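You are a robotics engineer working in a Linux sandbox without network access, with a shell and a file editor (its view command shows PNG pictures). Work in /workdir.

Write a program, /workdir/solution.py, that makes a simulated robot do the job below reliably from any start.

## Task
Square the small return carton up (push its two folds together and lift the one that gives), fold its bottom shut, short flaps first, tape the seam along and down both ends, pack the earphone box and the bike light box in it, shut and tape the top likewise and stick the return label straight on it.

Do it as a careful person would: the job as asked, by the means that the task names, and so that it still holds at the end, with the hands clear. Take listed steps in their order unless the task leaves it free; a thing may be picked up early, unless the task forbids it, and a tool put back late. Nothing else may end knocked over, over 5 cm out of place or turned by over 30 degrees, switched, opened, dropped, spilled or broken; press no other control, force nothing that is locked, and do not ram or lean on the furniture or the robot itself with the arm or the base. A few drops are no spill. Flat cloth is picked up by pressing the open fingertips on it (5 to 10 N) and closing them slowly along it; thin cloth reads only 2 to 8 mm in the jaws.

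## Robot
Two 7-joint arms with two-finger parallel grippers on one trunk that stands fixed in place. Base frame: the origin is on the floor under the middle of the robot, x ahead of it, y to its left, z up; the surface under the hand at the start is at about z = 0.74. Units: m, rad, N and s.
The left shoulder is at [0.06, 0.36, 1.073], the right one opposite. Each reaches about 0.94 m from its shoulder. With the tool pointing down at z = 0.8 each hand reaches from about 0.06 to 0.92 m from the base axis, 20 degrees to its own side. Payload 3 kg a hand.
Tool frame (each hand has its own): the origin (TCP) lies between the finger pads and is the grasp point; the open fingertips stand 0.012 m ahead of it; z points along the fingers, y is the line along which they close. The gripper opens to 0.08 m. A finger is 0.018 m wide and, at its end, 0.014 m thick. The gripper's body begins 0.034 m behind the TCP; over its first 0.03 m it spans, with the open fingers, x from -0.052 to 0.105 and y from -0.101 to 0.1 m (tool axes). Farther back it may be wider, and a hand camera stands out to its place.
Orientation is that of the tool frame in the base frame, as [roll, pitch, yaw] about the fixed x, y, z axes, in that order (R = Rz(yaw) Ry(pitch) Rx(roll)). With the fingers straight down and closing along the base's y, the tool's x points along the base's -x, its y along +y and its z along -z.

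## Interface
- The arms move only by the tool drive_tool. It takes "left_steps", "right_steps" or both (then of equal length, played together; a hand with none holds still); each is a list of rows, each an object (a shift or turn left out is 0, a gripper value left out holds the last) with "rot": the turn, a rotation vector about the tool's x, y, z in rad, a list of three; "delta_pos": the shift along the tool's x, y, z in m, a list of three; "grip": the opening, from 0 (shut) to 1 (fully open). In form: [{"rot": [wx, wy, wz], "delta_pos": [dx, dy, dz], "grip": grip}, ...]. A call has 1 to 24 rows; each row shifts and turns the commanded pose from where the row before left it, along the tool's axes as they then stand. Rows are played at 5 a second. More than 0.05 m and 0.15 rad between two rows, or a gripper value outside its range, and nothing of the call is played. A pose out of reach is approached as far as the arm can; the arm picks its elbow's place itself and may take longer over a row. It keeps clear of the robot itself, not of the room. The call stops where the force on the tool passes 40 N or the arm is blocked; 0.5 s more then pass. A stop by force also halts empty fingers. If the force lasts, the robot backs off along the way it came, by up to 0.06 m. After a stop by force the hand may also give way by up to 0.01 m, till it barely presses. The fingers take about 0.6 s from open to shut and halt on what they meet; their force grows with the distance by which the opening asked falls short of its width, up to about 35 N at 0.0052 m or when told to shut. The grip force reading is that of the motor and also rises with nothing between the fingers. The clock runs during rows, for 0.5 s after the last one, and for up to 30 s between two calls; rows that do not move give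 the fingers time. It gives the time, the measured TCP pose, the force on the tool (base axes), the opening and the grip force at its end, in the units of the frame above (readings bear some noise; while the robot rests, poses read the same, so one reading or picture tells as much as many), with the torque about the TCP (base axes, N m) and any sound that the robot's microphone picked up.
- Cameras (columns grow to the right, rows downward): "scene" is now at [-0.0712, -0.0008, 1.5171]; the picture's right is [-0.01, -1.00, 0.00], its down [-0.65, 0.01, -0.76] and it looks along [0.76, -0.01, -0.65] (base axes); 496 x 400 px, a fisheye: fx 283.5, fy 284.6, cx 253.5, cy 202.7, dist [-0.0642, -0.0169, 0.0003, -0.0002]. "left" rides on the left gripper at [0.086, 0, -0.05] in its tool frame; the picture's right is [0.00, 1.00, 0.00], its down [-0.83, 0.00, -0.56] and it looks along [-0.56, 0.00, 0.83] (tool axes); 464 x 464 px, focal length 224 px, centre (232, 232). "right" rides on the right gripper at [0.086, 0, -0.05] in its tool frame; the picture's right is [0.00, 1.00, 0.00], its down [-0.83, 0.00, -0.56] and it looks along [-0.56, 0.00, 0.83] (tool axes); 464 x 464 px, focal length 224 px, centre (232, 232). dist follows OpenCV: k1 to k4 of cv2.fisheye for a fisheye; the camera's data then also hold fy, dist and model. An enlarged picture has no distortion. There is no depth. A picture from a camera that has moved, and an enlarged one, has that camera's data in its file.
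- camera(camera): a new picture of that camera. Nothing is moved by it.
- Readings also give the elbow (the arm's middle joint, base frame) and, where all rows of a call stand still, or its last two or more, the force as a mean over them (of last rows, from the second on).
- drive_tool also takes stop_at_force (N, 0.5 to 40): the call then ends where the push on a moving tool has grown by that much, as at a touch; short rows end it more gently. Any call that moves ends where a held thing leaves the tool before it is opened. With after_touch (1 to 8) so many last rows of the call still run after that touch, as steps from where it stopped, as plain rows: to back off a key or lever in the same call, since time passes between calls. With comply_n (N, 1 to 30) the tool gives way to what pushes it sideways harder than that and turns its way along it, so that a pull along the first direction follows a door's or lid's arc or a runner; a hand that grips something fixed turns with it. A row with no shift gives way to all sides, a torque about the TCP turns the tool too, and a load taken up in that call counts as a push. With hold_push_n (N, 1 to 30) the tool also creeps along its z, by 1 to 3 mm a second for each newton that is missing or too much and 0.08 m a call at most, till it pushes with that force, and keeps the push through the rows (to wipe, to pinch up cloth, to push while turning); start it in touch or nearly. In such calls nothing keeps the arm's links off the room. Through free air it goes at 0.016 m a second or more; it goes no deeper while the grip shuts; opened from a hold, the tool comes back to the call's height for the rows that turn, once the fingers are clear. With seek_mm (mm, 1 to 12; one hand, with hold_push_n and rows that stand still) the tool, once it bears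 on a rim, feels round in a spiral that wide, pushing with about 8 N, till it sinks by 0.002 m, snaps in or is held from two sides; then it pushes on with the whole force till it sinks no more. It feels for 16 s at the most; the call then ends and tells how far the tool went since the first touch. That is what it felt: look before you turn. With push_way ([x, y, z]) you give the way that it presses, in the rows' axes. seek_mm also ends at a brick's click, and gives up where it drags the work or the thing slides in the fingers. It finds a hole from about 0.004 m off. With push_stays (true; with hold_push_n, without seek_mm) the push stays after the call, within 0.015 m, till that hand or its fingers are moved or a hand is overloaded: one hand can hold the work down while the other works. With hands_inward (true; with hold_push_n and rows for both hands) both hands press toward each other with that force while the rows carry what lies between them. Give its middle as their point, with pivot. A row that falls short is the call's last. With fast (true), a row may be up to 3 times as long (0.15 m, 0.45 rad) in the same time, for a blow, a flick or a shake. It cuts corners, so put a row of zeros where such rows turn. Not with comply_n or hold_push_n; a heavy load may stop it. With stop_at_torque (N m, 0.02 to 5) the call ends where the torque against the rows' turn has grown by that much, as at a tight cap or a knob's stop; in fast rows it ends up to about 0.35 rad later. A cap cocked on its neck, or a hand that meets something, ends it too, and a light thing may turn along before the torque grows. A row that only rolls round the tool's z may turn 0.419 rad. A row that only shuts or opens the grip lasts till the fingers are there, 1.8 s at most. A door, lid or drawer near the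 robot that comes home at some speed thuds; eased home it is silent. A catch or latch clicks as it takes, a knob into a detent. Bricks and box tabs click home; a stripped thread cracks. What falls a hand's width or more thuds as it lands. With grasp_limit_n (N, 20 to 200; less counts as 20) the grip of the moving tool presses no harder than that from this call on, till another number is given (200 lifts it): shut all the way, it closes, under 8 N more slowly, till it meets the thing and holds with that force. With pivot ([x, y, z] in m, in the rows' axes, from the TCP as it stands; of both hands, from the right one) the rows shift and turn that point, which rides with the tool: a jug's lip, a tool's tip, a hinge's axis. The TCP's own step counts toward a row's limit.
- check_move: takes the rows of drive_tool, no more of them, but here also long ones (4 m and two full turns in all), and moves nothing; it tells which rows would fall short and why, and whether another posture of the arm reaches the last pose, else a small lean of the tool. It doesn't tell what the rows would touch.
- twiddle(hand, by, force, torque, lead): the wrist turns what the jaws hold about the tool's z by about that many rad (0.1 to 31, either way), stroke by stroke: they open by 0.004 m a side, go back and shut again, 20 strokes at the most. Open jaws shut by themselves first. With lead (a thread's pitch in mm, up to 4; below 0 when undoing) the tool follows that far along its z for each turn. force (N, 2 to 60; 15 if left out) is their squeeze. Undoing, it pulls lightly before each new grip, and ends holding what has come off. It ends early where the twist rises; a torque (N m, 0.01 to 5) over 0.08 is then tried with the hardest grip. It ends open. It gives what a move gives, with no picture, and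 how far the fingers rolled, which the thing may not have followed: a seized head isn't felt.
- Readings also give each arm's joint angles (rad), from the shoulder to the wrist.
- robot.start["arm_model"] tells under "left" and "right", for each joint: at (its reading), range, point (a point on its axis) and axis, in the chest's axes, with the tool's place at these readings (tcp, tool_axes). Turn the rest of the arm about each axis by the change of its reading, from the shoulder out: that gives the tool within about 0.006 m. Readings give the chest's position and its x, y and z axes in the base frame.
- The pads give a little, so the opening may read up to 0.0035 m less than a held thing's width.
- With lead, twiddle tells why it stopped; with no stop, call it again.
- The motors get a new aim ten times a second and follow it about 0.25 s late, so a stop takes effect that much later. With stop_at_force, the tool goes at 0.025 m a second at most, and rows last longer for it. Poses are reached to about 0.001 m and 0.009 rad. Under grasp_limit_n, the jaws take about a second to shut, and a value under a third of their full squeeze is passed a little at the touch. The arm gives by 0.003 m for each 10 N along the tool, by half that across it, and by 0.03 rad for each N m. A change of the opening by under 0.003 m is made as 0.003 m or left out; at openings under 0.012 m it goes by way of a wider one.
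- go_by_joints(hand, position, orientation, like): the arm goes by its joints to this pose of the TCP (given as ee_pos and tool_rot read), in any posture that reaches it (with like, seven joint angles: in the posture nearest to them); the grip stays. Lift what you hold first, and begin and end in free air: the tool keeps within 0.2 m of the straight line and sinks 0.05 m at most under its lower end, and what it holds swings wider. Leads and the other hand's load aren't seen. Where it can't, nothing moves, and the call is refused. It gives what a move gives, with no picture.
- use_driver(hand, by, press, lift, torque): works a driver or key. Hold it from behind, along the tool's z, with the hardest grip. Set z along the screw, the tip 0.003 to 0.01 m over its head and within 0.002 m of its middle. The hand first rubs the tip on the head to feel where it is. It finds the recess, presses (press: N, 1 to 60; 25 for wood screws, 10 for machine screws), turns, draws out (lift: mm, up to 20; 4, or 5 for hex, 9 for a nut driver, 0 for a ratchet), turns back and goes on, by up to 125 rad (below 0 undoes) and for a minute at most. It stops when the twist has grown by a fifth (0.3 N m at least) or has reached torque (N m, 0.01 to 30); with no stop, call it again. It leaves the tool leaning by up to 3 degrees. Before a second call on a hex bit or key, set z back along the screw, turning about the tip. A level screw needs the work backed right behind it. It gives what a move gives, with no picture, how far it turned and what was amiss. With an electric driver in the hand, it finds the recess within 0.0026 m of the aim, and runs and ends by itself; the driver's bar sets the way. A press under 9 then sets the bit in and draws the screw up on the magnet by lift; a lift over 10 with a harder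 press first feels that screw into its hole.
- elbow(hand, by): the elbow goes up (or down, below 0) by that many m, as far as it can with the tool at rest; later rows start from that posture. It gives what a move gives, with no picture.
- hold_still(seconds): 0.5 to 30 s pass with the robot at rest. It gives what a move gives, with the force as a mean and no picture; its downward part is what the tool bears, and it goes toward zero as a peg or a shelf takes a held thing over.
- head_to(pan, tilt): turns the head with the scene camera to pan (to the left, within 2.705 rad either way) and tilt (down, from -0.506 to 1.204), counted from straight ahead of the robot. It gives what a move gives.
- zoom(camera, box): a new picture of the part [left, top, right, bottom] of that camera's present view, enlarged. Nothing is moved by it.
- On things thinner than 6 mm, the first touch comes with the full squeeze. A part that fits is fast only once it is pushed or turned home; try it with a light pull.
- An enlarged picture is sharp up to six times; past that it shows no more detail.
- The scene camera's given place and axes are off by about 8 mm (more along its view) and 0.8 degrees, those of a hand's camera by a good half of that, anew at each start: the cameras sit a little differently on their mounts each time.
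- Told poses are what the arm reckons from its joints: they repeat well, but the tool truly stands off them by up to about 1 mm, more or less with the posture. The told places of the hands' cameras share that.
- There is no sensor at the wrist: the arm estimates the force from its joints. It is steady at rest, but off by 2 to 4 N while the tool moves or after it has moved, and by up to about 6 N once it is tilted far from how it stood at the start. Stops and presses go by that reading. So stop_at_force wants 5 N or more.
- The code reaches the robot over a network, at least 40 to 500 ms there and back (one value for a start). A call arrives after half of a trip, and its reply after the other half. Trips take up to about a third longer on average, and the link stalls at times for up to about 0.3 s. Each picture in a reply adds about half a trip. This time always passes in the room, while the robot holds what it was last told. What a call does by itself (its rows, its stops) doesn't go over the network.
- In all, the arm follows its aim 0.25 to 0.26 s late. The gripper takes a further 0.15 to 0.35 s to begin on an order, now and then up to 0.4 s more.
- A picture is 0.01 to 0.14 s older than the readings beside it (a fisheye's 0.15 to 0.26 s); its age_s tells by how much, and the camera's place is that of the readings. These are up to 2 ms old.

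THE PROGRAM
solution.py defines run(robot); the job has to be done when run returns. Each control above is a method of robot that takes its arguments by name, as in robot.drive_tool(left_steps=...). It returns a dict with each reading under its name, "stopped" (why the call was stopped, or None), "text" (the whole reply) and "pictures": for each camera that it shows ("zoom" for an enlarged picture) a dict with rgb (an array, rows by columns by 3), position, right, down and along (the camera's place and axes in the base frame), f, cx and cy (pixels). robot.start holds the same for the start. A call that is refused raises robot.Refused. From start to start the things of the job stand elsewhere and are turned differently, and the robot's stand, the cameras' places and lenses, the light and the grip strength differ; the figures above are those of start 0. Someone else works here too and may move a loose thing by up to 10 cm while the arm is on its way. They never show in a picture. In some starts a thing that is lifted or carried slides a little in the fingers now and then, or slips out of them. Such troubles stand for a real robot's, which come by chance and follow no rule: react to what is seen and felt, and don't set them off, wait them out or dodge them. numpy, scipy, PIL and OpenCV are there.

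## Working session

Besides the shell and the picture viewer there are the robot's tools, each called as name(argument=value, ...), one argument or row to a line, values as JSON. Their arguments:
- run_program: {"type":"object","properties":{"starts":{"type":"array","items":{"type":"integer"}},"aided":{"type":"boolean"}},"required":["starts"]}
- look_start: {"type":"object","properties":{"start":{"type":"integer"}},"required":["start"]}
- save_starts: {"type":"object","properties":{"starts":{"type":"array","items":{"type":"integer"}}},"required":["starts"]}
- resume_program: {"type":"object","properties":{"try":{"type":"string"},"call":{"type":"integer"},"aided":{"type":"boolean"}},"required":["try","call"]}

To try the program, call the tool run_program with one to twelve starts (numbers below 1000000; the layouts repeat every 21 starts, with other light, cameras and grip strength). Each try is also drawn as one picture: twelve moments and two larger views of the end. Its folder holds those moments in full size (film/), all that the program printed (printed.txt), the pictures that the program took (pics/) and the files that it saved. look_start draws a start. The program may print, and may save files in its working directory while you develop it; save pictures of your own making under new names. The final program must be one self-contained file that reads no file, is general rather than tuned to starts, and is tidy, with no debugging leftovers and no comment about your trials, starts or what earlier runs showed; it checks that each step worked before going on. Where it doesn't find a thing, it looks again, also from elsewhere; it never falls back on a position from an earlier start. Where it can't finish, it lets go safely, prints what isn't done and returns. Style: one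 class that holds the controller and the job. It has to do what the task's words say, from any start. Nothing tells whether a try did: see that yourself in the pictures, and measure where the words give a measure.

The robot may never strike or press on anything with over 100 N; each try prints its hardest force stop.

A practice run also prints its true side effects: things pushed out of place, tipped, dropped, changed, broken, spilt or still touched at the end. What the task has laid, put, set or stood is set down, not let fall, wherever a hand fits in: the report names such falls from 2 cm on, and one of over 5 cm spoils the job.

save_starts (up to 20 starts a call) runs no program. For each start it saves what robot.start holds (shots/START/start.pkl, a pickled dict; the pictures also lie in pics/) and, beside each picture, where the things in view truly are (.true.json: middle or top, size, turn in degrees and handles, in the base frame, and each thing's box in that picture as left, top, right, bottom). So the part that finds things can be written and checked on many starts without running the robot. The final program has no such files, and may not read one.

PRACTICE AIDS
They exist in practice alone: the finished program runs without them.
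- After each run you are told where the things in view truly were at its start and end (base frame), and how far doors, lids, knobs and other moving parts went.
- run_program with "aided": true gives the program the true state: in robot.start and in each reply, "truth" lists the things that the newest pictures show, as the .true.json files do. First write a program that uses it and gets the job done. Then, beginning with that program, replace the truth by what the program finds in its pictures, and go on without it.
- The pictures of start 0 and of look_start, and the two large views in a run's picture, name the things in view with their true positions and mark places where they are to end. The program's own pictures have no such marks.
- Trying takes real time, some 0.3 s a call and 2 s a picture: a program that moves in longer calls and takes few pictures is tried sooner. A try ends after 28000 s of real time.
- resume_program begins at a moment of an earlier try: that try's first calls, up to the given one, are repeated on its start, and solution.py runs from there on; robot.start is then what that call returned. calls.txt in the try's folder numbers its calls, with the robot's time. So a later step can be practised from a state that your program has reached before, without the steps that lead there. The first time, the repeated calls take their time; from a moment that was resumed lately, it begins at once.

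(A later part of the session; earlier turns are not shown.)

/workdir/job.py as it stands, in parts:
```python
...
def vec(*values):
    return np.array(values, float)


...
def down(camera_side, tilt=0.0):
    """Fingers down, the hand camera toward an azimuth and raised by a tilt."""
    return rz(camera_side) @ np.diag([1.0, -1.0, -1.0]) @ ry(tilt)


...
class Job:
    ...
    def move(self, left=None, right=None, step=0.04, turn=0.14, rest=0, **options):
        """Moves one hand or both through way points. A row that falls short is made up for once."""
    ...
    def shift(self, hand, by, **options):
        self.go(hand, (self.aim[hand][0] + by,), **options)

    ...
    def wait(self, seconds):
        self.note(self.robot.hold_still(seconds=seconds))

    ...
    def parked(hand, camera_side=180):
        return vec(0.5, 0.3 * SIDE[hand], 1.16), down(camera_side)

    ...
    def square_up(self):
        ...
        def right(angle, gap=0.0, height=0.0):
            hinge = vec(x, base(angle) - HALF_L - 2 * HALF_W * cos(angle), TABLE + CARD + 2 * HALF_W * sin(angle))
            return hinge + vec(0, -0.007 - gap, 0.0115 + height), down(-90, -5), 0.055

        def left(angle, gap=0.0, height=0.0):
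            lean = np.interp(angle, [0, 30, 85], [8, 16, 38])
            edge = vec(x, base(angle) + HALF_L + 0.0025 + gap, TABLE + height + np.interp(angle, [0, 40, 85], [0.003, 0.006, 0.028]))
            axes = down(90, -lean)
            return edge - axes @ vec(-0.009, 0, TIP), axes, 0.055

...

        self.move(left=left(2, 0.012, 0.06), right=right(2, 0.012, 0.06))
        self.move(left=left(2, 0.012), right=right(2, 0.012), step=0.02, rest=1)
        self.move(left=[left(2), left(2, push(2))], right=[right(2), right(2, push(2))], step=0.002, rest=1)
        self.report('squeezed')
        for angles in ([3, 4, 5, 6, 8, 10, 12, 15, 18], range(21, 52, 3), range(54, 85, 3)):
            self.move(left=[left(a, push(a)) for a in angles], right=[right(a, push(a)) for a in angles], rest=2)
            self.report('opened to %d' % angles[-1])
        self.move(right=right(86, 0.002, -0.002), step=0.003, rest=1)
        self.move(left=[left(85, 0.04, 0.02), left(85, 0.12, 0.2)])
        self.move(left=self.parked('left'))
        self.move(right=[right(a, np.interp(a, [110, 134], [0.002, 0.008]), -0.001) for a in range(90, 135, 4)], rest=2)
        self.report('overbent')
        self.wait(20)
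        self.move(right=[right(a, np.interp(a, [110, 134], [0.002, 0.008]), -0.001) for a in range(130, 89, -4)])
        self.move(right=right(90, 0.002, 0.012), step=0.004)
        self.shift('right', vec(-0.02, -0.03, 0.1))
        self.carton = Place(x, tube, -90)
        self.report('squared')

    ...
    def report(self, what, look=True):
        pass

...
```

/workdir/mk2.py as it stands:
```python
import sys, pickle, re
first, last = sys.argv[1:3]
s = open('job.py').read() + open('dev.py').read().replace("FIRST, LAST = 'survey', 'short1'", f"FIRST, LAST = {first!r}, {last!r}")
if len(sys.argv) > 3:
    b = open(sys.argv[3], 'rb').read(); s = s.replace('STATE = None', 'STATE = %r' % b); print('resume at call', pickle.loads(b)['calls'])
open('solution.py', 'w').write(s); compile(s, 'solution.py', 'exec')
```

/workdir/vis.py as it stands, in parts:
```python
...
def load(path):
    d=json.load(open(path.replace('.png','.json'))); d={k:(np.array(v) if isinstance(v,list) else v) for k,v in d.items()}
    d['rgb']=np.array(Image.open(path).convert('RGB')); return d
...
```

run_program(
  starts=[3,4,1],
  aided=true,
)

```text
start 3: the program ran to its end; ended at 126 s after 75 calls; force stops 0; side effects: none; picture: runs/044_start3/film.png
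truly, at the start (base frame, m): earphone box middle [0.612, 0.407, 0.757], turned 27.0 degrees; small return carton inside top [0.653, 0.105, 0.818], turned -90.0 degrees; bike light box middle [0.892, 0.083, 0.76], turned -93.0 degrees; return label middle [0.738, -0.425, 0.815], turned -90.0 degrees; red tape gun middle [0.719, -0.262, 0.769], turned 0.0 degrees; small return carton back bottom flap middle [0.609, -0.045, 0.751], turned to 0.0 degrees (shut 90.0, open 0.0); small return carton back wall middle [0.695, -0.045, 0.751], turned to 178.0 degrees (shut 90.0, open 0.0); small return carton left bottom flap middle [0.613, 0.14, 0.748], turned to 0.0 degrees (shut 90.0, open 0.0); small return carton back top flap middle [0.781, -0.045, 0.751], turned to 0.0 degrees (shut 90.0, open 0.0); small return carton front bottom flap middle [0.609, 0.105, 0.742], turned to 0.0 degrees (shut 90.0, open 0.0); label feeder middle [0.771, -0.425, 0.777], turned -90.0 degrees; small return carton left wall middle [0.695, 0.14, 0.748], turned to 2.0 degrees (shut 90.0, open 0.0); small return carton left top flap middle [0.777, 0.14, 0.748], turned to 0.0 degrees (shut 90.0, open 0.0); small return carton front top flap middle [0.781, 0.105, 0.742], turned to 0.0 degrees (shut 90.0, open 0.0)
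truly, at the end (base frame, m): earphone box middle [0.63, 0.445, 0.757], turned 0.0 degrees; small return carton inside top [0.62, 0.201, 0.818], turned -92.0 degrees; bike light box middle [0.76, 0.447, 0.76], turned 1.0 degrees; return label middle [0.738, -0.425, 0.815], turned -90.0 degrees; small return carton back bottom flap middle [0.572, 0.08, 0.831], turned to 0.1 degrees (shut 90.0, open 0.0); small return carton right bottom flap middle [0.574, 0.03, 0.785], turned to -0.0 degrees (shut 90.0, open 0.0); small return carton back wall middle [0.658, 0.077, 0.831], turned to 145.1 degrees (shut 90.0, open 0.0); small return carton right wall middle [0.656, 0.027, 0.785], turned to 34.9 degrees (shut 90.0, open 0.0); small return carton front bottom flap middle [0.576, 0.203, 0.742], turned to 0.3 degrees (shut 90.0, open 0.0); small return carton back top flap middle [0.744, 0.074, 0.831], turned to 0.1 degrees (shut 90.0, open 0.0); small return carton left bottom flap middle [0.582, 0.252, 0.788], turned to 0.2 degrees (shut 90.0, open 0.0); small return carton left wall middle [0.664, 0.249, 0.788], turned to 34.9 degrees (shut 90.0, open 0.0); small return carton front top flap middle [0.749, 0.196, 0.742], turned to 1.0 degrees (shut 90.0, open 0.0); small return carton left top flap middle [0.747, 0.246, 0.788], turned to 0.2 degrees (shut 90.0, open 0.0); red tape gun middle [0.719, -0.262, 0.769], turned 0.0 degrees
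truly, parts that move: small return carton back bottom flap turns from 90 (shut) to 0 (open) degrees: 0 at the start, 0 to 0.1 on the way, 0.1 at the end; small return carton back wall turns from 90 (shut) to 0 (open) degrees: 178 at the start, 88.1 to 178 on the way, 145.1 at the end; small return carton left bottom flap turns from 90 (shut) to 0 (open) degrees: 0 at the start, 0 to 0.2 on the way, 0.2 at the end; small return carton back top flap turns from 90 (shut) to 0 (open) degrees: 0 at the start, 0 to 0.1 on the way, 0.1 at the end; small return carton front bottom flap turns from 90 (shut) to 0 (open) degrees: 0 at the start, 0 to 0.3 on the way, 0.3 at the end; small return carton left wall turns from 90 (shut) to 0 (open) degrees: 2 at the start, 2 to 91.9 on the way, 34.9 at the end; small return carton left top flap turns from 90 (shut) to 0 (open) degrees: 0 at the start, 0 to 0.2 on the way, 0.2 at the end; small return carton front top flap turns from 90 (shut) to 0 (open) degrees: 0 at the start, 0 to 1 on the way, 1 at the end
FAILED in stand Trouble('the flap is not between the fingers')

start 4: the program ran to its end; ended at 133 s after 79 calls; force stops 0; side effects: none; picture: runs/044_start4/film.png
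truly, at the start (base frame, m): small return carton middle [0.655, 0.216, 0.742], turned -69.0 degrees; earphone box middle [0.607, 0.414, 0.757], turned -32.0 degrees; small return carton inside top [0.615, 0.2, 0.818], turned -69.0 degrees; bike light box middle [0.798, 0.469, 0.76], turned -116.0 degrees; return label middle [0.718, -0.36, 0.815], turned -64.0 degrees; small return carton back bottom flap middle [0.629, 0.045, 0.751], turned to 0.0 degrees (shut 90.0, open 0.0); small return carton right bottom flap middle [0.646, 0.013, 0.744], turned to -0.0 degrees (shut 90.0, open 0.0); small return carton back wall middle [0.709, 0.076, 0.751], turned to 178.0 degrees (shut 90.0, open 0.0); red tape gun middle [0.738, -0.129, 0.769], turned -5.0 degrees; small return carton front bottom flap middle [0.574, 0.184, 0.742], turned to 0.0 degrees (shut 90.0, open 0.0); small return carton left bottom flap middle [0.565, 0.218, 0.748], turned to 0.0 degrees (shut 90.0, open 0.0); small return carton left wall middle [0.642, 0.248, 0.748], turned to 2.0 degrees (shut 90.0, open 0.0); small return carton back top flap middle [0.79, 0.108, 0.751], turned to 0.0 degrees (shut 90.0, open 0.0); label feeder middle [0.748, -0.346, 0.777], turned -64.0 degrees; small return carton left top flap middle [0.719, 0.278, 0.748], turned to 0.0 degrees (shut 90.0, open 0.0)
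truly, at the end (base frame, m): earphone box middle [0.63, 0.522, 0.757], turned 0.0 degrees; small return carton inside top [0.616, 0.208, 0.818], turned -90.0 degrees; bike light box middle [0.76, 0.521, 0.76], turned 180.0 degrees; return label middle [0.718, -0.36, 0.815], turned -64.0 degrees; small return carton back bottom flap middle [0.571, 0.086, 0.832], turned to 0.1 degrees (shut 90.0, open 0.0); small return carton back wall middle [0.658, 0.086, 0.832], turned to 144.9 degrees (shut 90.0, open 0.0); small return carton right bottom flap middle [0.575, 0.036, 0.785], turned to -0.0 degrees (shut 90.0, open 0.0); small return carton front bottom flap middle [0.571, 0.208, 0.742], turned to 0.2 degrees (shut 90.0, open 0.0); small return carton back top flap middle [0.744, 0.086, 0.832], turned to 0.1 degrees (shut 90.0, open 0.0); small return carton left bottom flap middle [0.575, 0.258, 0.788], turned to 0.2 degrees (shut 90.0, open 0.0); small return carton left wall middle [0.658, 0.258, 0.788], turned to 35.1 degrees (shut 90.0, open 0.0); small return carton front top flap middle [0.744, 0.208, 0.742], turned to 0.2 degrees (shut 90.0, open 0.0); small return carton left top flap middle [0.74, 0.258, 0.788], turned to 0.2 degrees (shut 90.0, open 0.0); red tape gun middle [0.738, -0.129, 0.769], turned -5.0 degrees
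truly, parts that move: small return carton back bottom flap turns from 90 (shut) to 0 (open) degrees: 0 at the start, 0 to 0.1 on the way, 0.1 at the end; small return carton right bottom flap turns from 90 (shut) to 0 (open) degrees: -0 at the start, -0 to -0 on the way, -0 at the end; small return carton back wall turns from 90 (shut) to 0 (open) degrees: 178 at the start, 88.1 to 178 on the way, 144.9 at the end; small return carton front bottom flap turns from 90 (shut) to 0 (open) degrees: 0 at the start, 0 to 0.2 on the way, 0.2 at the end; small return carton left bottom flap turns from 90 (shut) to 0 (open) degrees: 0 at the start, 0 to 0.2 on the way, 0.2 at the end; small return carton left wall turns from 90 (shut) to 0 (open) degrees: 2 at the start, 2 to 91.9 on the way, 35.1 at the end; small return carton back top flap turns from 90 (shut) to 0 (open) degrees: 0 at the start, 0 to 0.1 on the way, 0.1 at the end; small return carton left top flap turns from 90 (shut) to 0 (open) degrees: 0 at the start, 0 to 0.2 on the way, 0.2 at the end
once more, because: stopped in row 1 (left hand): the held thing left the tool; the commanded pose is now the measured one
FAILED in stand Trouble('the flap is not between the fingers')

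start 1: the program ran to its end; ended at 5 s after 8 calls; force stops 0; side effects: none; picture: runs/044_start1/film.png
truly, at the start (base frame, m): small return carton middle [0.658, 0.227, 0.742], turned -62.0 degrees; earphone box middle [0.612, 0.441, 0.757], turned 65.0 degrees; small return carton inside top [0.621, 0.207, 0.818], turned -62.0 degrees; bike light box middle [0.643, 0.555, 0.76], turned -48.0 degrees; return label middle [0.635, -0.325, 0.815], turned -113.0 degrees; small return carton back bottom flap middle [0.653, 0.055, 0.751], turned to 0.0 degrees (shut 90.0, open 0.0); small return carton left bottom flap middle [0.569, 0.219, 0.748], turned to 0.0 degrees (shut 90.0, open 0.0); small return carton left wall middle [0.642, 0.258, 0.748], turned to 2.0 degrees (shut 90.0, open 0.0); small return carton front bottom flap middle [0.582, 0.187, 0.742], turned to 0.0 degrees (shut 90.0, open 0.0); small return carton back wall middle [0.729, 0.095, 0.751], turned to 178.0 degrees (shut 90.0, open 0.0); small return carton left top flap middle [0.714, 0.297, 0.748], turned to 0.0 degrees (shut 90.0, open 0.0); small return carton back top flap middle [0.805, 0.136, 0.751], turned to 0.0 degrees (shut 90.0, open 0.0); small return carton front top flap middle [0.734, 0.268, 0.742], turned to 0.0 degrees (shut 90.0, open 0.0)
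truly, at the end (base frame, m): earphone box middle [0.612, 0.441, 0.757], turned 65.0 degrees; small return carton inside top [0.621, 0.207, 0.818], turned -62.0 degrees; bike light box middle [0.643, 0.555, 0.76], turned -48.0 degrees; return label middle [0.635, -0.325, 0.815], turned -113.0 degrees; label feeder middle [0.665, -0.338, 0.777], turned -113.0 degrees; small return carton left bottom flap middle [0.569, 0.219, 0.748], turned to 0.0 degrees (shut 90.0, open 0.0); small return carton left wall middle [0.642, 0.258, 0.748], turned to 2.0 degrees (shut 90.0, open 0.0); small return carton front bottom flap middle [0.582, 0.187, 0.742], turned to 0.0 degrees (shut 90.0, open 0.0)
truly, parts that move: small return carton back bottom flap turns from 90 (shut) to 0 (open) degrees: 0 at the start, 0 to 0 on the way, 0 at the end; small return carton left bottom flap turns from 90 (shut) to 0 (open) degrees: 0 at the start, 0 to 0 on the way, 0 at the end; small return carton left wall turns from 90 (shut) to 0 (open) degrees: 2 at the start, 2 to 2 on the way, 2 at the end; small return carton front bottom flap turns from 90 (shut) to 0 (open) degrees: 0 at the start, 0 to 0 on the way, 0 at the end; small return carton back wall turns from 90 (shut) to 0 (open) degrees: 178 at the start, 178 to 178 on the way, 178 at the end; small return carton left top flap turns from 90 (shut) to 0 (open) degrees: 0 at the start, 0 to 0 on the way, 0 at the end; small return carton back top flap turns from 90 (shut) to 0 (open) degrees: 0 at the start, 0 to 0 on the way, 0 at the end; small return carton front top flap turns from 90 (shut) to 0 (open) degrees: 0 at the start, 0 to 0 on the way, 0 at the end
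FAILED in survey KeyError('red tape gun')
```

```bash
cd /workdir && cat runs/044_start3/log.txt | cut -c1-260
```

```text
===== survey call 0 clock 0.0
   (not listed) ['bike light box', 'carton', 'earphone box', 'inside', 'return label']
['bike light box', 'carton', 'earphone box', 'inside', 'return label']
elbow -0.365 [array([ 0.08, -0.37,  0.05,  2.23,  0.02,  1.28,  0.12]), array([ 0.13, -0.36,  0.  ,  2.22,  0.  ,  1.28,  0.14])]
===== prepare call 8 clock 4.1
[23 #19] staged earphone box: l e[-0.3 -0.4 -0. ] F[-0.  2. -1.] w80.0 r e[-0.1  0.8 -0.2] F[0. 0. 0.] w80.0 |  in[0.653, 0.105, 0.818][([0.63, 0.445, 0.757], 0.0, 0), ([0.892, 0.083, 0.76], -93.0, 0)]
   !! 23 left hand out of reach, approached as far as the arm can: row 7 (row 7: the arm is stretched; short by 0.004 m and 0.0 rad)
[49 #31] staged bike light box: l e[-0.4 -2.3 -0.1] F[ 1.  1. -0.] w80.0 r e[-0.2  0.4  0.1] F[2. 2. 1.] w80.0 |  in[0.653, 0.105, 0.818][([0.63, 0.445, 0.757], 0.0, 0), ([0.76, 0.447, 0.76], 1.0, 0)]
   (not listed) ['bike light box', 'carton', 'earphone box', 'inside', 'return label']
flat [0.695 0.03  0.   ] -0.0
[56 #41] pressing: l e[ 0.6 -0.7  4.9] F[-4.  3. 12.] w0.0 r e[0.1 0.2 8. ] F[-5. -2. 15.] w0.0 |  in[0.653, 0.105, 0.818]
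elbow -0.364 [array([ 0.59,  0.61, -0.31,  1.93,  0.28,  0.64, -1.47]), array([ 0.31,  0.69,  0.16,  1.75, -0.16,  0.71, -1.02])]
===== square call 45 clock 62.0
flat [0.6579 0.058  0.    ] -0.5729386976834859
[68 #49] squeezed: l e[ 0.6  9.  -0.2] F[ 0. 17.  1.] w55.4 r e[ 1.  -8.2 -0.6] F[  2. -17.   1.] w55.0 |  in[0.616, 0.136, 0.819]
[71 #51] opened to 18: l e[0.7 5.9 0. ] F[ 1. 11.  1.] w55.4 r e[ 1.3 -4.9  0.2] F[-0. -9.  0.] w55.0 | lw=18.5 in[0.616, 0.136, 0.819]
[75 #53] opened to 51: l e[ 0.3  0.5 -0.6] F[ 1.  4. -1.] w55.4 r e[-0.  -1.  -0.1] F[-0. -3. -1.] w55.0 | lw=52.2 in[0.615, 0.121, 0.823]
[78 #55] opened to 84: l e[ 0.1 -0.3 -0.8] F[ 1.  3. -1.] w55.4 r e[-0.1  0.5 -0.2] F[ 1. -1. -1.] w55.0 | lw=90.6 in[0.615, 0.104, 0.831]
   !! 58 heard: thud
[88 #60] overbent: l e[ 0.3 -2.  -0.1] F[-1. -1. -0.] w55.4 r e[-0.5  0.4 -0.6] F[0. 0. 0.] w55.0 | lw=34.9 in[0.62, 0.201, 0.818]
[114 #65] squared: l e[ 0.5 -2.  -0.2] F[-0. -0. -0.] w55.4 r e[-0.3 -0.5 -0.5] F[ 2.  1. -1.] w55.0 | lw=34.9 in[0.62, 0.201, 0.818]
elbow -0.3119 [array([-0.21, -0.38,  0.3 ,  2.22,  0.11,  1.29,  0.04]), array([ 0.24,  0.38,  0.28,  1.73, -0.03,  1.01, -1.05])]
===== stand call 67 clock 115.4
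tube [0.658, 0.077, 0.831] [-1.0, 0.04, 0.0] 145.1 [0.6579 0.11   0.    ]
[126 #73] pinched: l e[-0.2 -2.1 -0.4] F[-1.  1. -1.] w55.4 r e[-0.4  0.  -0.4] F[-1. -3.  2.] w0.8 | lw=34.9 in[0.62, 0.201, 0.818]
Traceback (most recent call last):
  File "solution.py", line 769, in run
    try: step()
         ~~~~^^
  File "solution.py", line 636, in stand
    self.stand_up()
    ~~~~~~~~~~~~~^^
  File "solution.py", line 353, in stand_up
    raise Trouble('the flap is not between the fingers')
<run_path>.Trouble: the flap is not between the fingers

[126 #74] failed: l e[-0.2 -2.1 -0.4] F[-1.  1. -1.] w55.4 r e[-0.4  0.  -0.4] F[-1. -3.  2.] w0.8 | lw=34.9 in[0.62, 0.201, 0.818]
```

```bash
cd /workdir && ls runs | tr '\n' ' '; grep -n "def square" -A48 runs/013_start3/solution.py | head -120; sed -n '/^def run/,$p' runs/021_start3/solution.py; sed -n '/^def run/,$p' runs/022_start3/solution.py
```

```text
002_start1 003_start3 004_start3 005_start3 006_start3 007_start3 008_start3 009_start3 010_start3 011_start3 012_start3 013_start3 014_start3 015_start3 016_start3 017_start3 018_start3 019_start3 020_start3 021_start3 022_start3 023_start3 024_start3 025_start3 026_start3 027_start3 028_start3 029_start3 030_start3 031_start3 032_start3 033_start3 034_start3 035_start3 036_start3 037_start3 038_start3 039_start0 039_start1 039_start2 039_start3 040_start3 041_start3 041_start4 042_start3 042_start4 043_start4 044_start1 044_start3 044_start4 128:def square(b,yc,top=90):
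129-    tl,trr,el,er=8,-5,0.003,0.009
130-    zl=0.74+el+0.012*np.cos(np.radians(tl))-0.009*abs(np.sin(np.radians(tl)))
131-    zr=0.74+er+0.012*np.cos(np.radians(trr))-0.009*abs(np.sin(np.radians(trr)))
132-    b.move(left=(V(0.695,yc+0.14,0.85),lean(tl),0.055),right=(V(0.695,yc-0.275,0.87),lean(trr),0.055),step=0.04)
133-    b.move(left=(V(0.695,yc+0.15,zl),lean(tl)),right=(V(0.695,yc-0.275,zr),lean(trr)),step=0.02,rest=2)
134-    b.go('right',V(0.695,yc-0.22,zr),step=0.002,stop_at_force=6); b.st('touch')
135-    p0=b.cmd['right'][0].copy(); l0=b.cmd['left'][0].copy()
136-    d=0.018
137-    b.move(right=(p0+V(0,d/2,0),),left=(l0-V(0,d/2,0),),step=0.002,rest=1); b.st()
138-    def arc(th): 
139-        th=np.radians(th); t0=np.radians(2)
140-        return p0+V(0,0.15*(np.cos(t0)-np.cos(th)),0.15*(np.sin(th)-np.sin(t0)))
141-    def sq(t): return np.interp(t,[0,8,30,50],[d,d,0.004,0.0])/2
142-    def lp(t):
143-        k=np.clip((t-30)/60,0,1)
144-        return (l0+V(0,-sq(t)-0.002*k,0.014*k),lean(tl+np.interp(t,[0,30,90],[0,8,36])))
145-    ts=[3,4,5,6,8,10,12,15,18,21,24,27,30]
146-    b.move(right=[(arc(t)+V(0,sq(t),0),) for t in ts],left=[lp(t) for t in ts],rest=2); b.st('30'); b.tr()
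147-    ts=range(33,61,3)
148-    b.move(right=[(arc(t)+V(0,sq(t),0),) for t in ts],left=[lp(t) for t in ts],rest=2); b.st('60'); b.tr()
149-    ts=range(63,85,3)
150-    b.move(right=[(arc(t)+V(0,sq(t),0),) for t in ts],left=[lp(t) for t in ts],rest=2); b.st('90',q=True); b.tr(); b.snap('scene','90')
151-    return arc
152-def run(robot):
153-    b=Base(robot)
154-    b.note(robot.head_to(pan=0.05,tilt=0.75))
155-    arc=square(b,0.105)
156-    p=b.cmd['right'][0]
157-    b.go('right',V(p[0],p[1],0.875),lean(0),step=0.005); b.tr()
158-    b.go('right',V(p[0],p[1],0.85),step=0.003,stop_at_force=7); b.st('palm'); b.tr()
159-    b.go('right',b.cmd['right'][0]+V(0,0,-0.003),rest=3); b.st('press'); b.tr()
160-    b.go('left',b.pos('left')+V(0,0.04,0.03),step=0.01); b.st('left away'); b.tr(); b.snap('scene','held')
161-    # left hand pushes the left bottom flap in
162-    yl=b.truth['left wall']['centre'][1]; print(b.truth['left wall'],b.truth['left bottom flap'])
163-    RV=frame([0,0,-1],[1,0,0])
164-    b.go('left',V(0.62,yl+0.06,0.93),DOWN,g=0); b.st(q=True)
165-    b.snap('left','l')
def run(robot):
    b=Base(robot)
    b.st()
    b.cmd['right']=(b.pos('right')+V(0,0,-0.002),b.rot('right'))
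    b.go('left',V(0.62,0.45,1.0),DOWN)
    p0=b.cmd['right'][0].copy(); t0=np.radians(87)
    def arc(th):
        th=np.radians(th); return p0+V(0,0.15*(np.cos(t0)-np.cos(th)),0.15*(np.sin(th)-np.sin(t0)))
    cur=87
    for t in [110,125,138,110,92]:
        ts=np.linspace(cur,t,int(abs(t-cur)/4)+2)[1:]
        b.move(right=[(arc(x),) for x in ts],rest=2); cur=t; b.st(str(t),["right"]); b.tr()
    b.go('right',arc(92)+V(0,0,0.01),step=0.003); b.go('right',arc(92)+V(0,0,0.06)); b.tr(full=True)
    b.snap('scene','s')
def run(robot):
    b=Base(robot)
    b.cmd['right']=(b.pos('right')+V(0,0,-0.002),b.rot('right'))
    b.go('left',V(0.62,0.45,1.0),DOWN)
    p0=b.cmd['right'][0].copy(); t0=np.radians(87)
    def arc(th):
        th=np.radians(th); return p0+V(0,0.15*(np.cos(t0)-np.cos(th)),0.15*(np.sin(th)-np.sin(t0)))
    cur=87
    for t in [110,131,92]:
        ts=np.linspace(cur,t,int(abs(t-cur)/4)+2)[1:]
        b.move(right=[(arc(x),) for x in ts],rest=2); cur=t; b.st(str(t),["right"]); b.tr()
        if t==131:
            for k in range(4): b.wait(5); b.st('',['right'])
    b.go('right',arc(92)+V(0,0,0.01),step=0.003); b.go('right',arc(92)+V(0,0,0.06)); b.tr()
    b.wait(20); b.tr()
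```

```bash
cd /workdir && ls runs/044_start3/pics | tr '\n' ' '; cat runs/013_start3/printed.txt | cut -c1-250 | head -40
```

```text
000_left.json 000_left.png 000_right.json 000_right.png 000_scene.json 000_scene.png 002_scene.json 002_scene.png 003_left.json 003_left.png 004_right.json 004_right.png 005_zoom.json 005_zoom.png 006_zoom.json 006_zoom.png 007_zoom.json 007_zoom.png 009_scene.json 009_scene.png 023_scene.json 023_scene.png 024_scene.json 024_scene.png 039_scene.json 039_scene.png 040_scene.json 040_scene.png 041_left.json 041_left.png 042_right.json 042_right.png 043_zoom.json 043_zoom.png 044_zoom.json 044_zoom.png 045_zoom.json 045_zoom.png 050_scene.json 050_scene.png 055_scene.json 055_scene.png 060_scene.json 060_scene.png 062_scene.json 062_scene.png 064_scene.json 064_scene.png 066_scene.json 066_scene.png 072_scene.json 072_scene.png 078_scene.json 078_scene.png 080_scene.json 080_scene.png 087_scene.json 087_scene.png 088_scene.json 088_scene.png [12.5] touch l [0.6954 0.2585 0.7537] F[0.  2.6 1.2] w0.055 | r [ 0.6955 -0.1318  0.7604] F[ 1.1 -1.1 -0.2] w0.055
[14.3]  l [0.696  0.2577 0.7535] F[ 0.  17.9  1.6] w0.055 | r [ 0.6966 -0.1317  0.7599] F[  1.7 -15.7   1.5] w0.055
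[17.9] 30 l [0.696  0.2583 0.7545] F[0.6 8.2 2.4] w0.055 | r [ 0.6956 -0.1132  0.8295] F[ 1.5 -5.3 -1.1] w0.055
  TR  bw=149.6 ft=0.2 lw=30.4 in [0.653, 0.136, 0.82] -90.0 []
[21.1] 60 l [0.6953 0.2583 0.7602] F[-0.9  5.2  0.2] w0.055 | r [ 0.6961 -0.0585  0.8855] F[-0.3 -4.5  2.4] w0.055
  TR  bw=116.1 ft=0.2 lw=63.9 in [0.652, 0.13, 0.825] -90.0 [('carton', [0.694, 0.135, 0.748], -90.0, 3)]
[23.9] 90 l [0.6952 0.2559 0.7662] F[-1.1  5.2  0.2] w0.055 q[-0.52  0.93  0.61  1.78  0.4   0.64 -2.01] | r [0.6954 0.0019 0.9046] F[ 0.7 -1.6  1.1] w0.055 q[ 0.56  0.72 -0.08  1.44  0.16  0.94  1.99]
  TR  bw=88.3 ft=0.2 lw=91.7 in [0.652, 0.124, 0.829] -90.0 [('carton', [0.694, 0.132, 0.753], -90.0, 6)]
   STOP 26.2 stopped in row 6 (right hand): the force on the tool passed its limit at 49 N (the readings are from after the stop); the commanded pose is now the measured one
  TR  bw=87.2 ft=0.2 lw=92.8 in [0.652, 0.124, 0.829] -90.0 [('carton', [0.694, 0.132, 0.753], -90.0, 6)]
[27.6] palm l [0.6953 0.2558 0.7659] F[-1.1  4.4  0.8] w0.055 | r [0.6965 0.0056 0.9049] F[1.  0.1 3.4] w0.055
  TR  bw=87.1 ft=0.2 lw=92.9 in [0.652, 0.124, 0.829] -90.0 [('carton', [0.694, 0.132, 0.752], -90.0, 6)]
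[29.1] press l [0.6952 0.2559 0.7659] F[-0.9  4.2  0.7] w0.055 | r [0.6965 0.0057 0.9048] F[-0.1 -0.3  8.1] w0.055
  TR  bw=87.1 ft=0.2 lw=92.9 in [0.652, 0.124, 0.829] -90.0 [('carton', [0.694, 0.132, 0.752], -90.0, 6)]
[31.1] left away l [0.6956 0.299  0.7962] F[0.7 1.  0.6] w0.055 | r [0.6965 0.0057 0.9048] F[-0.1  0.   8.3] w0.055
  TR  bb=0.1 bt=0.1 bw=92.8 ft=0.2 lw=87.2 in [0.652, 0.132, 0.818] -90.0 [('carton', [0.694, 0.132, 0.742], -90.0, 0)]
{'name': 'small return carton left wall', 'centre': [0.694, 0.241, 0.819], 'moves': 'turns', 'axis': [-1.0, 0.0, 0.0], 'pivot': [0.694, 0.235, 0.894], 'now': 87.2, 'shut_open': [90.0, 0.0], 'clock': 23} {'name': 'small return carton left bottom flap'
[35.2]  l [0.6204 0.3033 0.9304] F[-0.1 -0.3 -1. ] w0.0 q[ 0.1   0.23  0.01  2.16 -0.02  0.75  0.12] | r [0.6965 0.0058 0.9048] F[0.1 0.3 7.9] w0.055 q[ 0.59  0.75 -0.1   1.4   0.12  0.98  2.02]
```

```bash
cd /workdir && for r in 044_start3 044_start4; do grep -E "^###|right_ee_pos|right_mean|left_mean|heard|left_ee_pos" runs/$r/text.txt | awk '/^###/{printf "\n"} {printf "%s ", $0}' | grep -B4 -A2 thud | cut -c1-260; done; cat runs/044_start4/log.txt | grep -A8 "= square" | cut -c1-220
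```

```text
### 54 camera {'camera': 'scene'}  
### 55 drive_tool {'left_steps': 13, 'right_steps': 13}  left_ee_pos: [0.658, 0.2367, 0.7707] left_mean force: [0.75, 3.14, -0.53] right_ee_pos: [0.6578, -0.0222, 0.904] right_mean force: [0.51, -1.3, -0.87] 
### 56 camera {'camera': 'scene'}  
### 57 drive_tool {'right_steps': 3}  left_ee_pos: [0.658, 0.2367, 0.7708] right_ee_pos: [0.6581, -0.0189, 0.9041] 
### 58 drive_tool {'left_steps': 7}  left_ee_pos: [0.6573, 0.3556, 0.9722] right_ee_pos: [0.658, -0.0192, 0.9025] heard: thud 
### 59 drive_tool {'left_steps': 12}  left_ee_pos: [0.4999, 0.298, 1.1601] right_ee_pos: [0.6575, -0.0193, 0.9027] 
### 60 drive_tool {'right_steps': 14}  left_ee_pos: [0.5003, 0.298, 1.1599] left_mean force: [-1.42, -0.53, -0.34] right_ee_pos: [0.6574, 0.0896, 0.8613] right_mean force: [0.27, 0.37, 0.49] 
### 58 camera {'camera': 'scene'}  
### 59 drive_tool {'left_steps': 13, 'right_steps': 13}  left_ee_pos: [0.6592, 0.2357, 0.7711] left_mean force: [-1.02, 1.48, -0.56] right_ee_pos: [0.6596, -0.0229, 0.9036] right_mean force: [2.65, -3.3, -0.52] 
### 60 camera {'camera': 'scene'}  
### 61 drive_tool {'right_steps': 3}  left_ee_pos: [0.6592, 0.2358, 0.7711] right_ee_pos: [0.6598, -0.02, 0.9039] 
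### 62 drive_tool {'left_steps': 7}  left_ee_pos: [0.6597, 0.3559, 0.9719] right_ee_pos: [0.6599, -0.0197, 0.9024] heard: thud 
### 63 drive_tool {'left_steps': 12}  left_ee_pos: [0.4997, 0.2988, 1.1601] right_ee_pos: [0.6598, -0.0198, 0.9024] 
### 64 drive_tool {'right_steps': 14}  left_ee_pos: [0.5, 0.2987, 1.16] left_mean force: [0.71, 0.23, -0.71] right_ee_pos: [0.6592, 0.0896, 0.8614] right_mean force: [1.22, -2.22, -0.59] 
===== square call 49 clock 71.8
flat [0.6599 0.188  0.    ] -0.5729386976834859
[78 #53] squeezed: l e[-0.6  8.3  0.3] F[-0. 18.  0.] w54.6 r e[ 2.4 -9.1 -0.3] F[  2. -19.   2.] w55.4 |  in[0.617, 0.265, 0.819]
[80 #55] opened to 18: l e[-0.5  4.5  0. ] F[ 2. 12. -2.] w54.6 r e[ 1.6 -6.6 -0.1] F[  2. -15.  -1.] w55.4 | lw=18.3 in[0.616, 0.265, 0.819]
[84 #57] opened to 51: l e[-1.  -0.6 -0.8] F[-1.  2. -2.] w54.6 r e[ 0.1 -0.6 -0.1] F[ 2. -4.  0.] w55.4 | lw=53 in[0.616, 0.183, 0.822]
[87 #59] opened to 84: l e[-0.7 -1.3 -0.4] F[-1.  1. -1.] w54.6 r e[-0.3 -0.2 -0.6] F[ 3. -3. -1.] w55.4 | lw=90.7 in[0.616, 0.103, 0.831]
   !! 62 heard: thud
[96 #64] overbent: l e[-0.  -1.3 -0. ] F[ 1.  0. -1.] w54.6 r e[-0.7  0.4 -0.5] F[ 1. -2. -1.] w55.4 | lw=35.1 in[0.616, 0.208, 0.818]
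[122 #69] squared: l e[ 0.2 -1.3 -0.1] F[ 0.  0. -1.] w54.6 r e[-0.7 -0.6 -0.4] F[-0. -2. -2.] w55.4 | lw=35.1 in[0.616, 0.208, 0.818]
```

```bash
cd /workdir && python3 - <<'E'
import json,glob
G={}
for s in range(20):
    T={}
    for f in glob.glob(f'shots/{s}/pics/*.true.json'):
        for t in json.load(open(f))['things']: T[t['name']]=t
    g=T.get('red tape gun'); l=T.get('return label')
    print(s, g and (g['centre'][:2],g['yaw']), l and (l['centre'][:2], l['yaw']), [(T[k]['centre'][:2],T[k]['yaw']) for k in ('earphone box','bike light box') if k in T])
E
sed -n 1,30p tmp/lay.py
```

```text
0 ([0.729, -0.347], -7.0) ([0.702, -0.516], -107.0) [([0.651, 0.232], 72.0), ([0.826, 0.199], 5.0)]
1 None ([0.635, -0.325], -113.0) [([0.612, 0.441], 65.0), ([0.643, 0.555], -48.0)]
2 ([0.705, -0.257], 11.0) ([0.729, -0.461], -100.0) [([0.629, 0.406], -59.0), ([0.731, 0.257], -91.0)]
3 ([0.719, -0.262], 0.0) ([0.738, -0.425], -90.0) [([0.612, 0.407], 27.0), ([0.892, 0.083], -93.0)]
4 ([0.738, -0.129], -5.0) ([0.718, -0.36], -64.0) [([0.607, 0.414], -32.0), ([0.798, 0.469], -116.0)]
5 None ([0.817, -0.381], -128.0) [([0.874, 0.263], 32.0), ([0.654, 0.399], 148.0)]
6 ([0.715, -0.246], 9.0) ([0.628, -0.476], -55.0) [([0.635, 0.386], -146.0), ([0.781, 0.327], 105.0)]
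7 ([0.719, -0.212], 0.0) ([0.738, -0.375], -90.0) [([0.599, 0.476], 149.0), ([0.845, 0.339], 141.0)]
8 ([0.759, -0.287], 6.0) ([0.779, -0.524], -82.0) [([0.896, 0.134], -43.0), ([0.772, 0.453], -126.0)]
9 ([0.719, -0.312], 0.0) ([0.738, -0.475], -90.0) [([0.585, 0.317], 111.0), ([0.826, 0.333], -40.0)]
10 ([0.76, -0.252], 4.0) ([0.749, -0.492], -74.0) [([0.776, 0.346], -1.0), ([0.922, 0.302], 164.0)]
11 ([0.722, -0.214], -1.0) ([0.715, -0.417], -117.0) [([0.714, 0.309], 180.0), ([0.806, 0.388], -151.0)]
12 ([0.719, -0.212], 0.0) ([0.738, -0.375], -90.0) [([0.696, 0.408], 88.0), ([0.895, 0.309], 0.0)]
13 ([0.878, -0.22], 1.0) ([0.693, -0.391], -73.0) [([0.706, 0.36], -84.0), ([0.847, 0.348], 47.0)]
14 ([0.769, -0.212], 0.0) ([0.788, -0.375], -90.0) [([0.687, 0.331], -177.0), ([0.838, 0.404], -166.0)]
15 None ([0.759, -0.404], -98.0) [([0.685, 0.417], -38.0), ([0.935, 0.289], 127.0)]
16 ([0.752, -0.32], -4.0) ([0.627, -0.506], -86.0) [([0.874, 0.115], 29.0), ([0.725, 0.267], 105.0)]
17 None ([0.664, -0.439], -104.0) [([0.776, 0.382], -17.0), ([0.662, 0.381], 41.0)]
18 ([0.792, -0.294], 5.0) ([0.693, -0.46], -100.0) [([0.728, 0.218], -105.0), ([0.814, 0.446], -121.0)]
19 ([0.719, -0.262], 0.0) ([0.738, -0.425], -90.0) [([0.667, 0.403], 8.0), ([0.888, 0.081], 125.0)]
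import json,numpy as np,cv2,glob
def rect(c,s,yaw):
    a=np.radians(yaw); R=np.array([[np.cos(a),-np.sin(a)],[np.sin(a),np.cos(a)]])
    return np.array([[-1,-1],[1,-1],[1,1],[-1,1]])*np.array(s[:2])/2@R.T+np.array(c[:2])
ims=[]
for n in range(20):
    T={}
    for f in glob.glob(f'/workdir/shots/{n}/pics/*.true.json'):
        for t in json.load(open(f))['things']: T[t['name']]=t
    im=np.full((190,380,3),255,np.uint8)
    def px(P): P=np.atleast_2d(P); return np.column_stack([(0.63-P[:,1])*300,(1.08-P[:,0])*300]).round().astype(np.int32)
    for x in (0.5,0.6,0.7,0.8,0.9,1.0): cv2.line(im,tuple(px([x,0.63])[0]),tuple(px([x,-0.63])[0]),(225,225,225))
    for y in np.arange(-0.6,0.61,0.1): cv2.line(im,tuple(px([0.5,y])[0]),tuple(px([1.0,y])[0]),(225,225,225) if abs(y)>0.01 else (150,150,150))
    s=f'{n:2d}'
    for k,col in (('earphone box',(255,0,0)),('bike light box',(0,160,0)),('red tape gun',(0,0,255)),('label feeder',(0,0,0)),('return label',(128,128,128))):
        if k in T:
            t=T[k]; cv2.polylines(im,[px(rect(t['centre'],t['size'],t['yaw']))],True,col)
            if k!='return label': s+=f" {k[:4]} {t['centre'][0]:.2f} {t['centre'][1]:5.2f} {t['yaw']:4.0f}"
            if 'box' in k: s+=f" r{np.hypot(t['centre'][0]-.06,t['centre'][1]-.36):.2f}"
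        else: s+=f' {k[:4]} --'
    w=T['small return carton back wall']; yaw=T['small return carton inside']['yaw']; a=np.radians(yaw)
    c=np.array(w['centre'][:2])-0.075*np.array([np.cos(a),np.sin(a)])
    cv2.polylines(im,[px(rect(c,[0.37,0.246],yaw))],True,(0,120,200)); s+=f' flat {c[0]:.3f} {c[1]:.3f} {yaw}'
    cv2.putText(im,str(n),(3,15),0,0.5,(0,0,0)); cv2.rectangle(im,(0,0),(379,189),(0,0,0)); ims.append(im); print(s)
cv2.imwrite('/workdir/tmp/m.png',np.vstack([np.hstack(ims[i:i+4]) for i in range(0,20,4)]))
```

```bash
cd /workdir && python3 - <<'E'
s=open('job.py').read()
s=s.replace('''            return hinge + vec(0, -0.007 - gap, 0.0115 + height), down(-90, -5), 0.055
''','''            return hinge + vec(0, -0.007 - gap, 0.0115 + height), down(-90, np.interp(angle, [84, 88], [-5, 0])), 0.055
''')
a=s.index("        self.move(right=right(86, 0.002, -0.002)"); b=s.index("        self.shift('right', vec(-0.02, -0.03, 0.1))")
s=s[:a]+'''        self.move(right=right(88, 0.001, -0.0035), step=0.002, rest=2)
        self.report('pinned')
        self.move(left=left(85, 0.02, 0.002), step=0.003)
        self.move(left=[left(85, 0.05, 0.03), left(85, 0.12, 0.2), self.parked('left')])
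        self.report('alone')
        self.move(right=[right(a, 0.002, -0.002) for a in range(91, 132, 4)], rest=2)
        self.report('overbent')
        self.wait(20)
        self.move(right=[right(a, 0.002, -0.002) for a in range(128, 91, -4)])
        self.move(right=right(92, 0.002, 0.01), step=0.003)
'''+s[b:]
open('job.py','w').write(s)
E
python3 mk2.py survey tape2
```

```text
(no output)
```

run_program(
  starts=[3,4],
  aided=true,
)

```text
start 3: the program ran to its end; ended at 171 s after 102 calls; force stops 1, the hardest at 43 N; side effects: none; picture: runs/045_start3/film.png
truly, at the start (base frame, m): earphone box middle [0.612, 0.407, 0.757], turned 27.0 degrees; small return carton inside top [0.653, 0.105, 0.818], turned -90.0 degrees; bike light box middle [0.892, 0.083, 0.76], turned -93.0 degrees; return label middle [0.738, -0.425, 0.815], turned -90.0 degrees; red tape gun middle [0.719, -0.262, 0.769], turned 0.0 degrees; small return carton back bottom flap middle [0.609, -0.045, 0.751], turned to 0.0 degrees (shut 90.0, open 0.0); small return carton back wall middle [0.695, -0.045, 0.751], turned to 178.0 degrees (shut 90.0, open 0.0); small return carton left bottom flap middle [0.613, 0.14, 0.748], turned to 0.0 degrees (shut 90.0, open 0.0); small return carton back top flap middle [0.781, -0.045, 0.751], turned to 0.0 degrees (shut 90.0, open 0.0); small return carton front bottom flap middle [0.609, 0.105, 0.742], turned to 0.0 degrees (shut 90.0, open 0.0); label feeder middle [0.771, -0.425, 0.777], turned -90.0 degrees; small return carton left wall middle [0.695, 0.14, 0.748], turned to 2.0 degrees (shut 90.0, open 0.0); small return carton left top flap middle [0.777, 0.14, 0.748], turned to 0.0 degrees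 (shut 90.0, open 0.0); small return carton front top flap middle [0.781, 0.105, 0.742], turned to 0.0 degrees (shut 90.0, open 0.0)
truly, at the end (base frame, m): small return carton middle [0.675, 0.069, 0.864], turned 160.0 degrees; earphone box middle [0.63, 0.445, 0.757], turned 0.0 degrees; small return carton inside top [0.649, -0.003, 0.906], turned 160.0 degrees; bike light box middle [0.761, 0.447, 0.76], turned 0.0 degrees; return label middle [0.738, -0.425, 0.815], turned -90.0 degrees; small return carton right bottom flap middle [0.563, 0.026, 0.936], turned to 43.7 degrees (shut 90.0, open 0.0); small return carton back bottom flap middle [0.612, -0.072, 0.95], turned to -1.5 degrees (shut 90.0, open 0.0); small return carton front bottom flap middle [0.675, 0.07, 0.95], turned to -1.5 degrees (shut 90.0, open 0.0); small return carton right wall middle [0.538, 0.037, 0.864], turned to 85.8 degrees (shut 90.0, open 0.0); small return carton left bottom flap middle [0.725, -0.028, 0.936], turned to 43.0 degrees (shut 90.0, open 0.0); small return carton back wall middle [0.613, -0.071, 0.864], turned to 94.2 degrees (shut 90.0, open 0.0); small return carton left wall middle [0.749, -0.039, 0.864], turned to 85.8 degrees (shut 90.0, open 0.0); small return carton right top flap middle [0.538, 0.037, 0.782], turned to 0.0 degrees (shut 90.0, open 0.0); small return carton back top flap middle [0.613, -0.071, 0.778], turned to -0.3 degrees (shut 90.0, open 0.0); small return carton front top flap middle [0.674, 0.069, 0.778], turned to 1.4 degrees (shut 90.0, open 0.0); small return carton left top flap middle [0.749, -0.039, 0.782], turned to -0.0 degrees (shut 90.0, open 0.0)
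truly, parts that move: small return carton back bottom flap turns from 90 (shut) to 0 (open) degrees: 0 at the start, -10.6 to 0 on the way, -1.5 at the end; small return carton back wall turns from 90 (shut) to 0 (open) degrees: 178 at the start, 47 to 178 on the way, 94.2 at the end; small return carton left bottom flap turns from 90 (shut) to 0 (open) degrees: 0 at the start, 0 to 75.2 on the way, 43 at the end; small return carton back top flap turns from 90 (shut) to 0 (open) degrees: 0 at the start, -0.9 to 0.1 on the way, -0.3 at the end; small return carton front bottom flap turns from 90 (shut) to 0 (open) degrees: 0 at the start, -9.3 to 0.1 on the way, -1.5 at the end; small return carton left wall turns from 90 (shut) to 0 (open) degrees: 2 at the start, 2 to 133 on the way, 85.8 at the end; small return carton left top flap turns from 90 (shut) to 0 (open) degrees: 0 at the start, 0 to 0 on the way, -0 at the end; small return carton front top flap turns from 90 (shut) to 0 (open) degrees: 0 at the start, 0 to 2.6 on the way, 1.4 at the end
FAILED in long1 Trouble('stopped in row 6 (left hand): the force on the tool passed its limit at 43 N (the readings are from after the stop) (hand on the other arm); the commanded pose is now the measured one')

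start 4: the program ran to its end; ended at 148 s after 88 calls; force stops 1, the hardest at 42 N; side effects: rt carton left bottom is still touched; rt carton right bottom is still touched; picture: runs/045_start4/film.png
truly, at the start (base frame, m): small return carton middle [0.655, 0.216, 0.742], turned -69.0 degrees; earphone box middle [0.607, 0.414, 0.757], turned -32.0 degrees; small return carton inside top [0.615, 0.2, 0.818], turned -69.0 degrees; bike light box middle [0.798, 0.469, 0.76], turned -116.0 degrees; return label middle [0.718, -0.36, 0.815], turned -64.0 degrees; small return carton back bottom flap middle [0.629, 0.045, 0.751], turned to 0.0 degrees (shut 90.0, open 0.0); small return carton right bottom flap middle [0.646, 0.013, 0.744], turned to -0.0 degrees (shut 90.0, open 0.0); small return carton back wall middle [0.709, 0.076, 0.751], turned to 178.0 degrees (shut 90.0, open 0.0); red tape gun middle [0.738, -0.129, 0.769], turned -5.0 degrees; small return carton front bottom flap middle [0.574, 0.184, 0.742], turned to 0.0 degrees (shut 90.0, open 0.0); small return carton left bottom flap middle [0.565, 0.218, 0.748], turned to 0.0 degrees (shut 90.0, open 0.0); small return carton left wall middle [0.642, 0.248, 0.748], turned to 2.0 degrees (shut 90.0, open 0.0); small return carton back top flap middle [0.79, 0.108, 0.751], turned to 0.0 degrees (shut 90.0, open 0.0); label feeder middle [0.748, -0.346, 0.777], turned -64.0 degrees; small return carton left top flap middle [0.719, 0.278, 0.748], turned to 0.0 degrees (shut 90.0, open 0.0)
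truly, at the end (base frame, m): small return carton middle [0.671, 0.146, 0.864], turned 160.0 degrees; earphone box middle [0.63, 0.521, 0.757], turned 0.0 degrees; small return carton inside top [0.644, 0.074, 0.906], turned 160.0 degrees; bike light box middle [0.76, 0.521, 0.76], turned 180.0 degrees; return label middle [0.718, -0.36, 0.815], turned -64.0 degrees; small return carton left bottom flap middle [0.712, 0.051, 0.92], turned to 72.5 degrees (shut 90.0, open 0.0); small return carton right bottom flap middle [0.569, 0.1, 0.919], turned to 73.9 degrees (shut 90.0, open 0.0); small return carton right wall middle [0.536, 0.115, 0.864], turned to 87.0 degrees (shut 90.0, open 0.0); small return carton left wall middle [0.745, 0.037, 0.864], turned to 87.0 degrees (shut 90.0, open 0.0); small return carton right top flap middle [0.536, 0.115, 0.782], turned to -0.0 degrees (shut 90.0, open 0.0); small return carton front bottom flap middle [0.671, 0.147, 0.95], turned to -1.3 degrees (shut 90.0, open 0.0); small return carton back bottom flap middle [0.61, 0.004, 0.95], turned to -1.5 degrees (shut 90.0, open 0.0); small return carton left top flap middle [0.745, 0.037, 0.782], turned to -0.0 degrees (shut 90.0, open 0.0); small return carton back wall middle [0.61, 0.005, 0.864], turned to 93.0 degrees (shut 90.0, open 0.0); small return carton back top flap middle [0.61, 0.004, 0.778], turned to -1.4 degrees (shut 90.0, open 0.0); small return carton front top flap middle [0.67, 0.145, 0.778], turned to 2.4 degrees (shut 90.0, open 0.0)
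truly, parts that move: small return carton back bottom flap turns from 90 (shut) to 0 (open) degrees: 0 at the start, -8.9 to 0.1 on the way, -1.5 at the end; small return carton right bottom flap turns from 90 (shut) to 0 (open) degrees: -0 at the start, -0 to 73.9 on the way, 73.9 at the end; small return carton back wall turns from 90 (shut) to 0 (open) degrees: 178 at the start, 47.2 to 178 on the way, 93 at the end; small return carton front bottom flap turns from 90 (shut) to 0 (open) degrees: 0 at the start, -7.9 to 0.2 on the way, -1.3 at the end; small return carton left bottom flap turns from 90 (shut) to 0 (open) degrees: 0 at the start, 0 to 72.5 on the way, 72.5 at the end; small return carton left wall turns from 90 (shut) to 0 (open) degrees: 2 at the start, 2 to 132.8 on the way, 87 at the end; small return carton back top flap turns from 90 (shut) to 0 (open) degrees: 0 at the start, -1.4 to 0.2 on the way, -1.4 at the end; small return carton left top flap turns from 90 (shut) to 0 (open) degrees: 0 at the start, 0 to 0 on the way, -0 at the end
FAILED in short1 Trouble('stopped in row 5 (left hand): the force on the tool passed its limit at 42 N (the readings are from after the stop); the commanded pose is now the measured one')
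```

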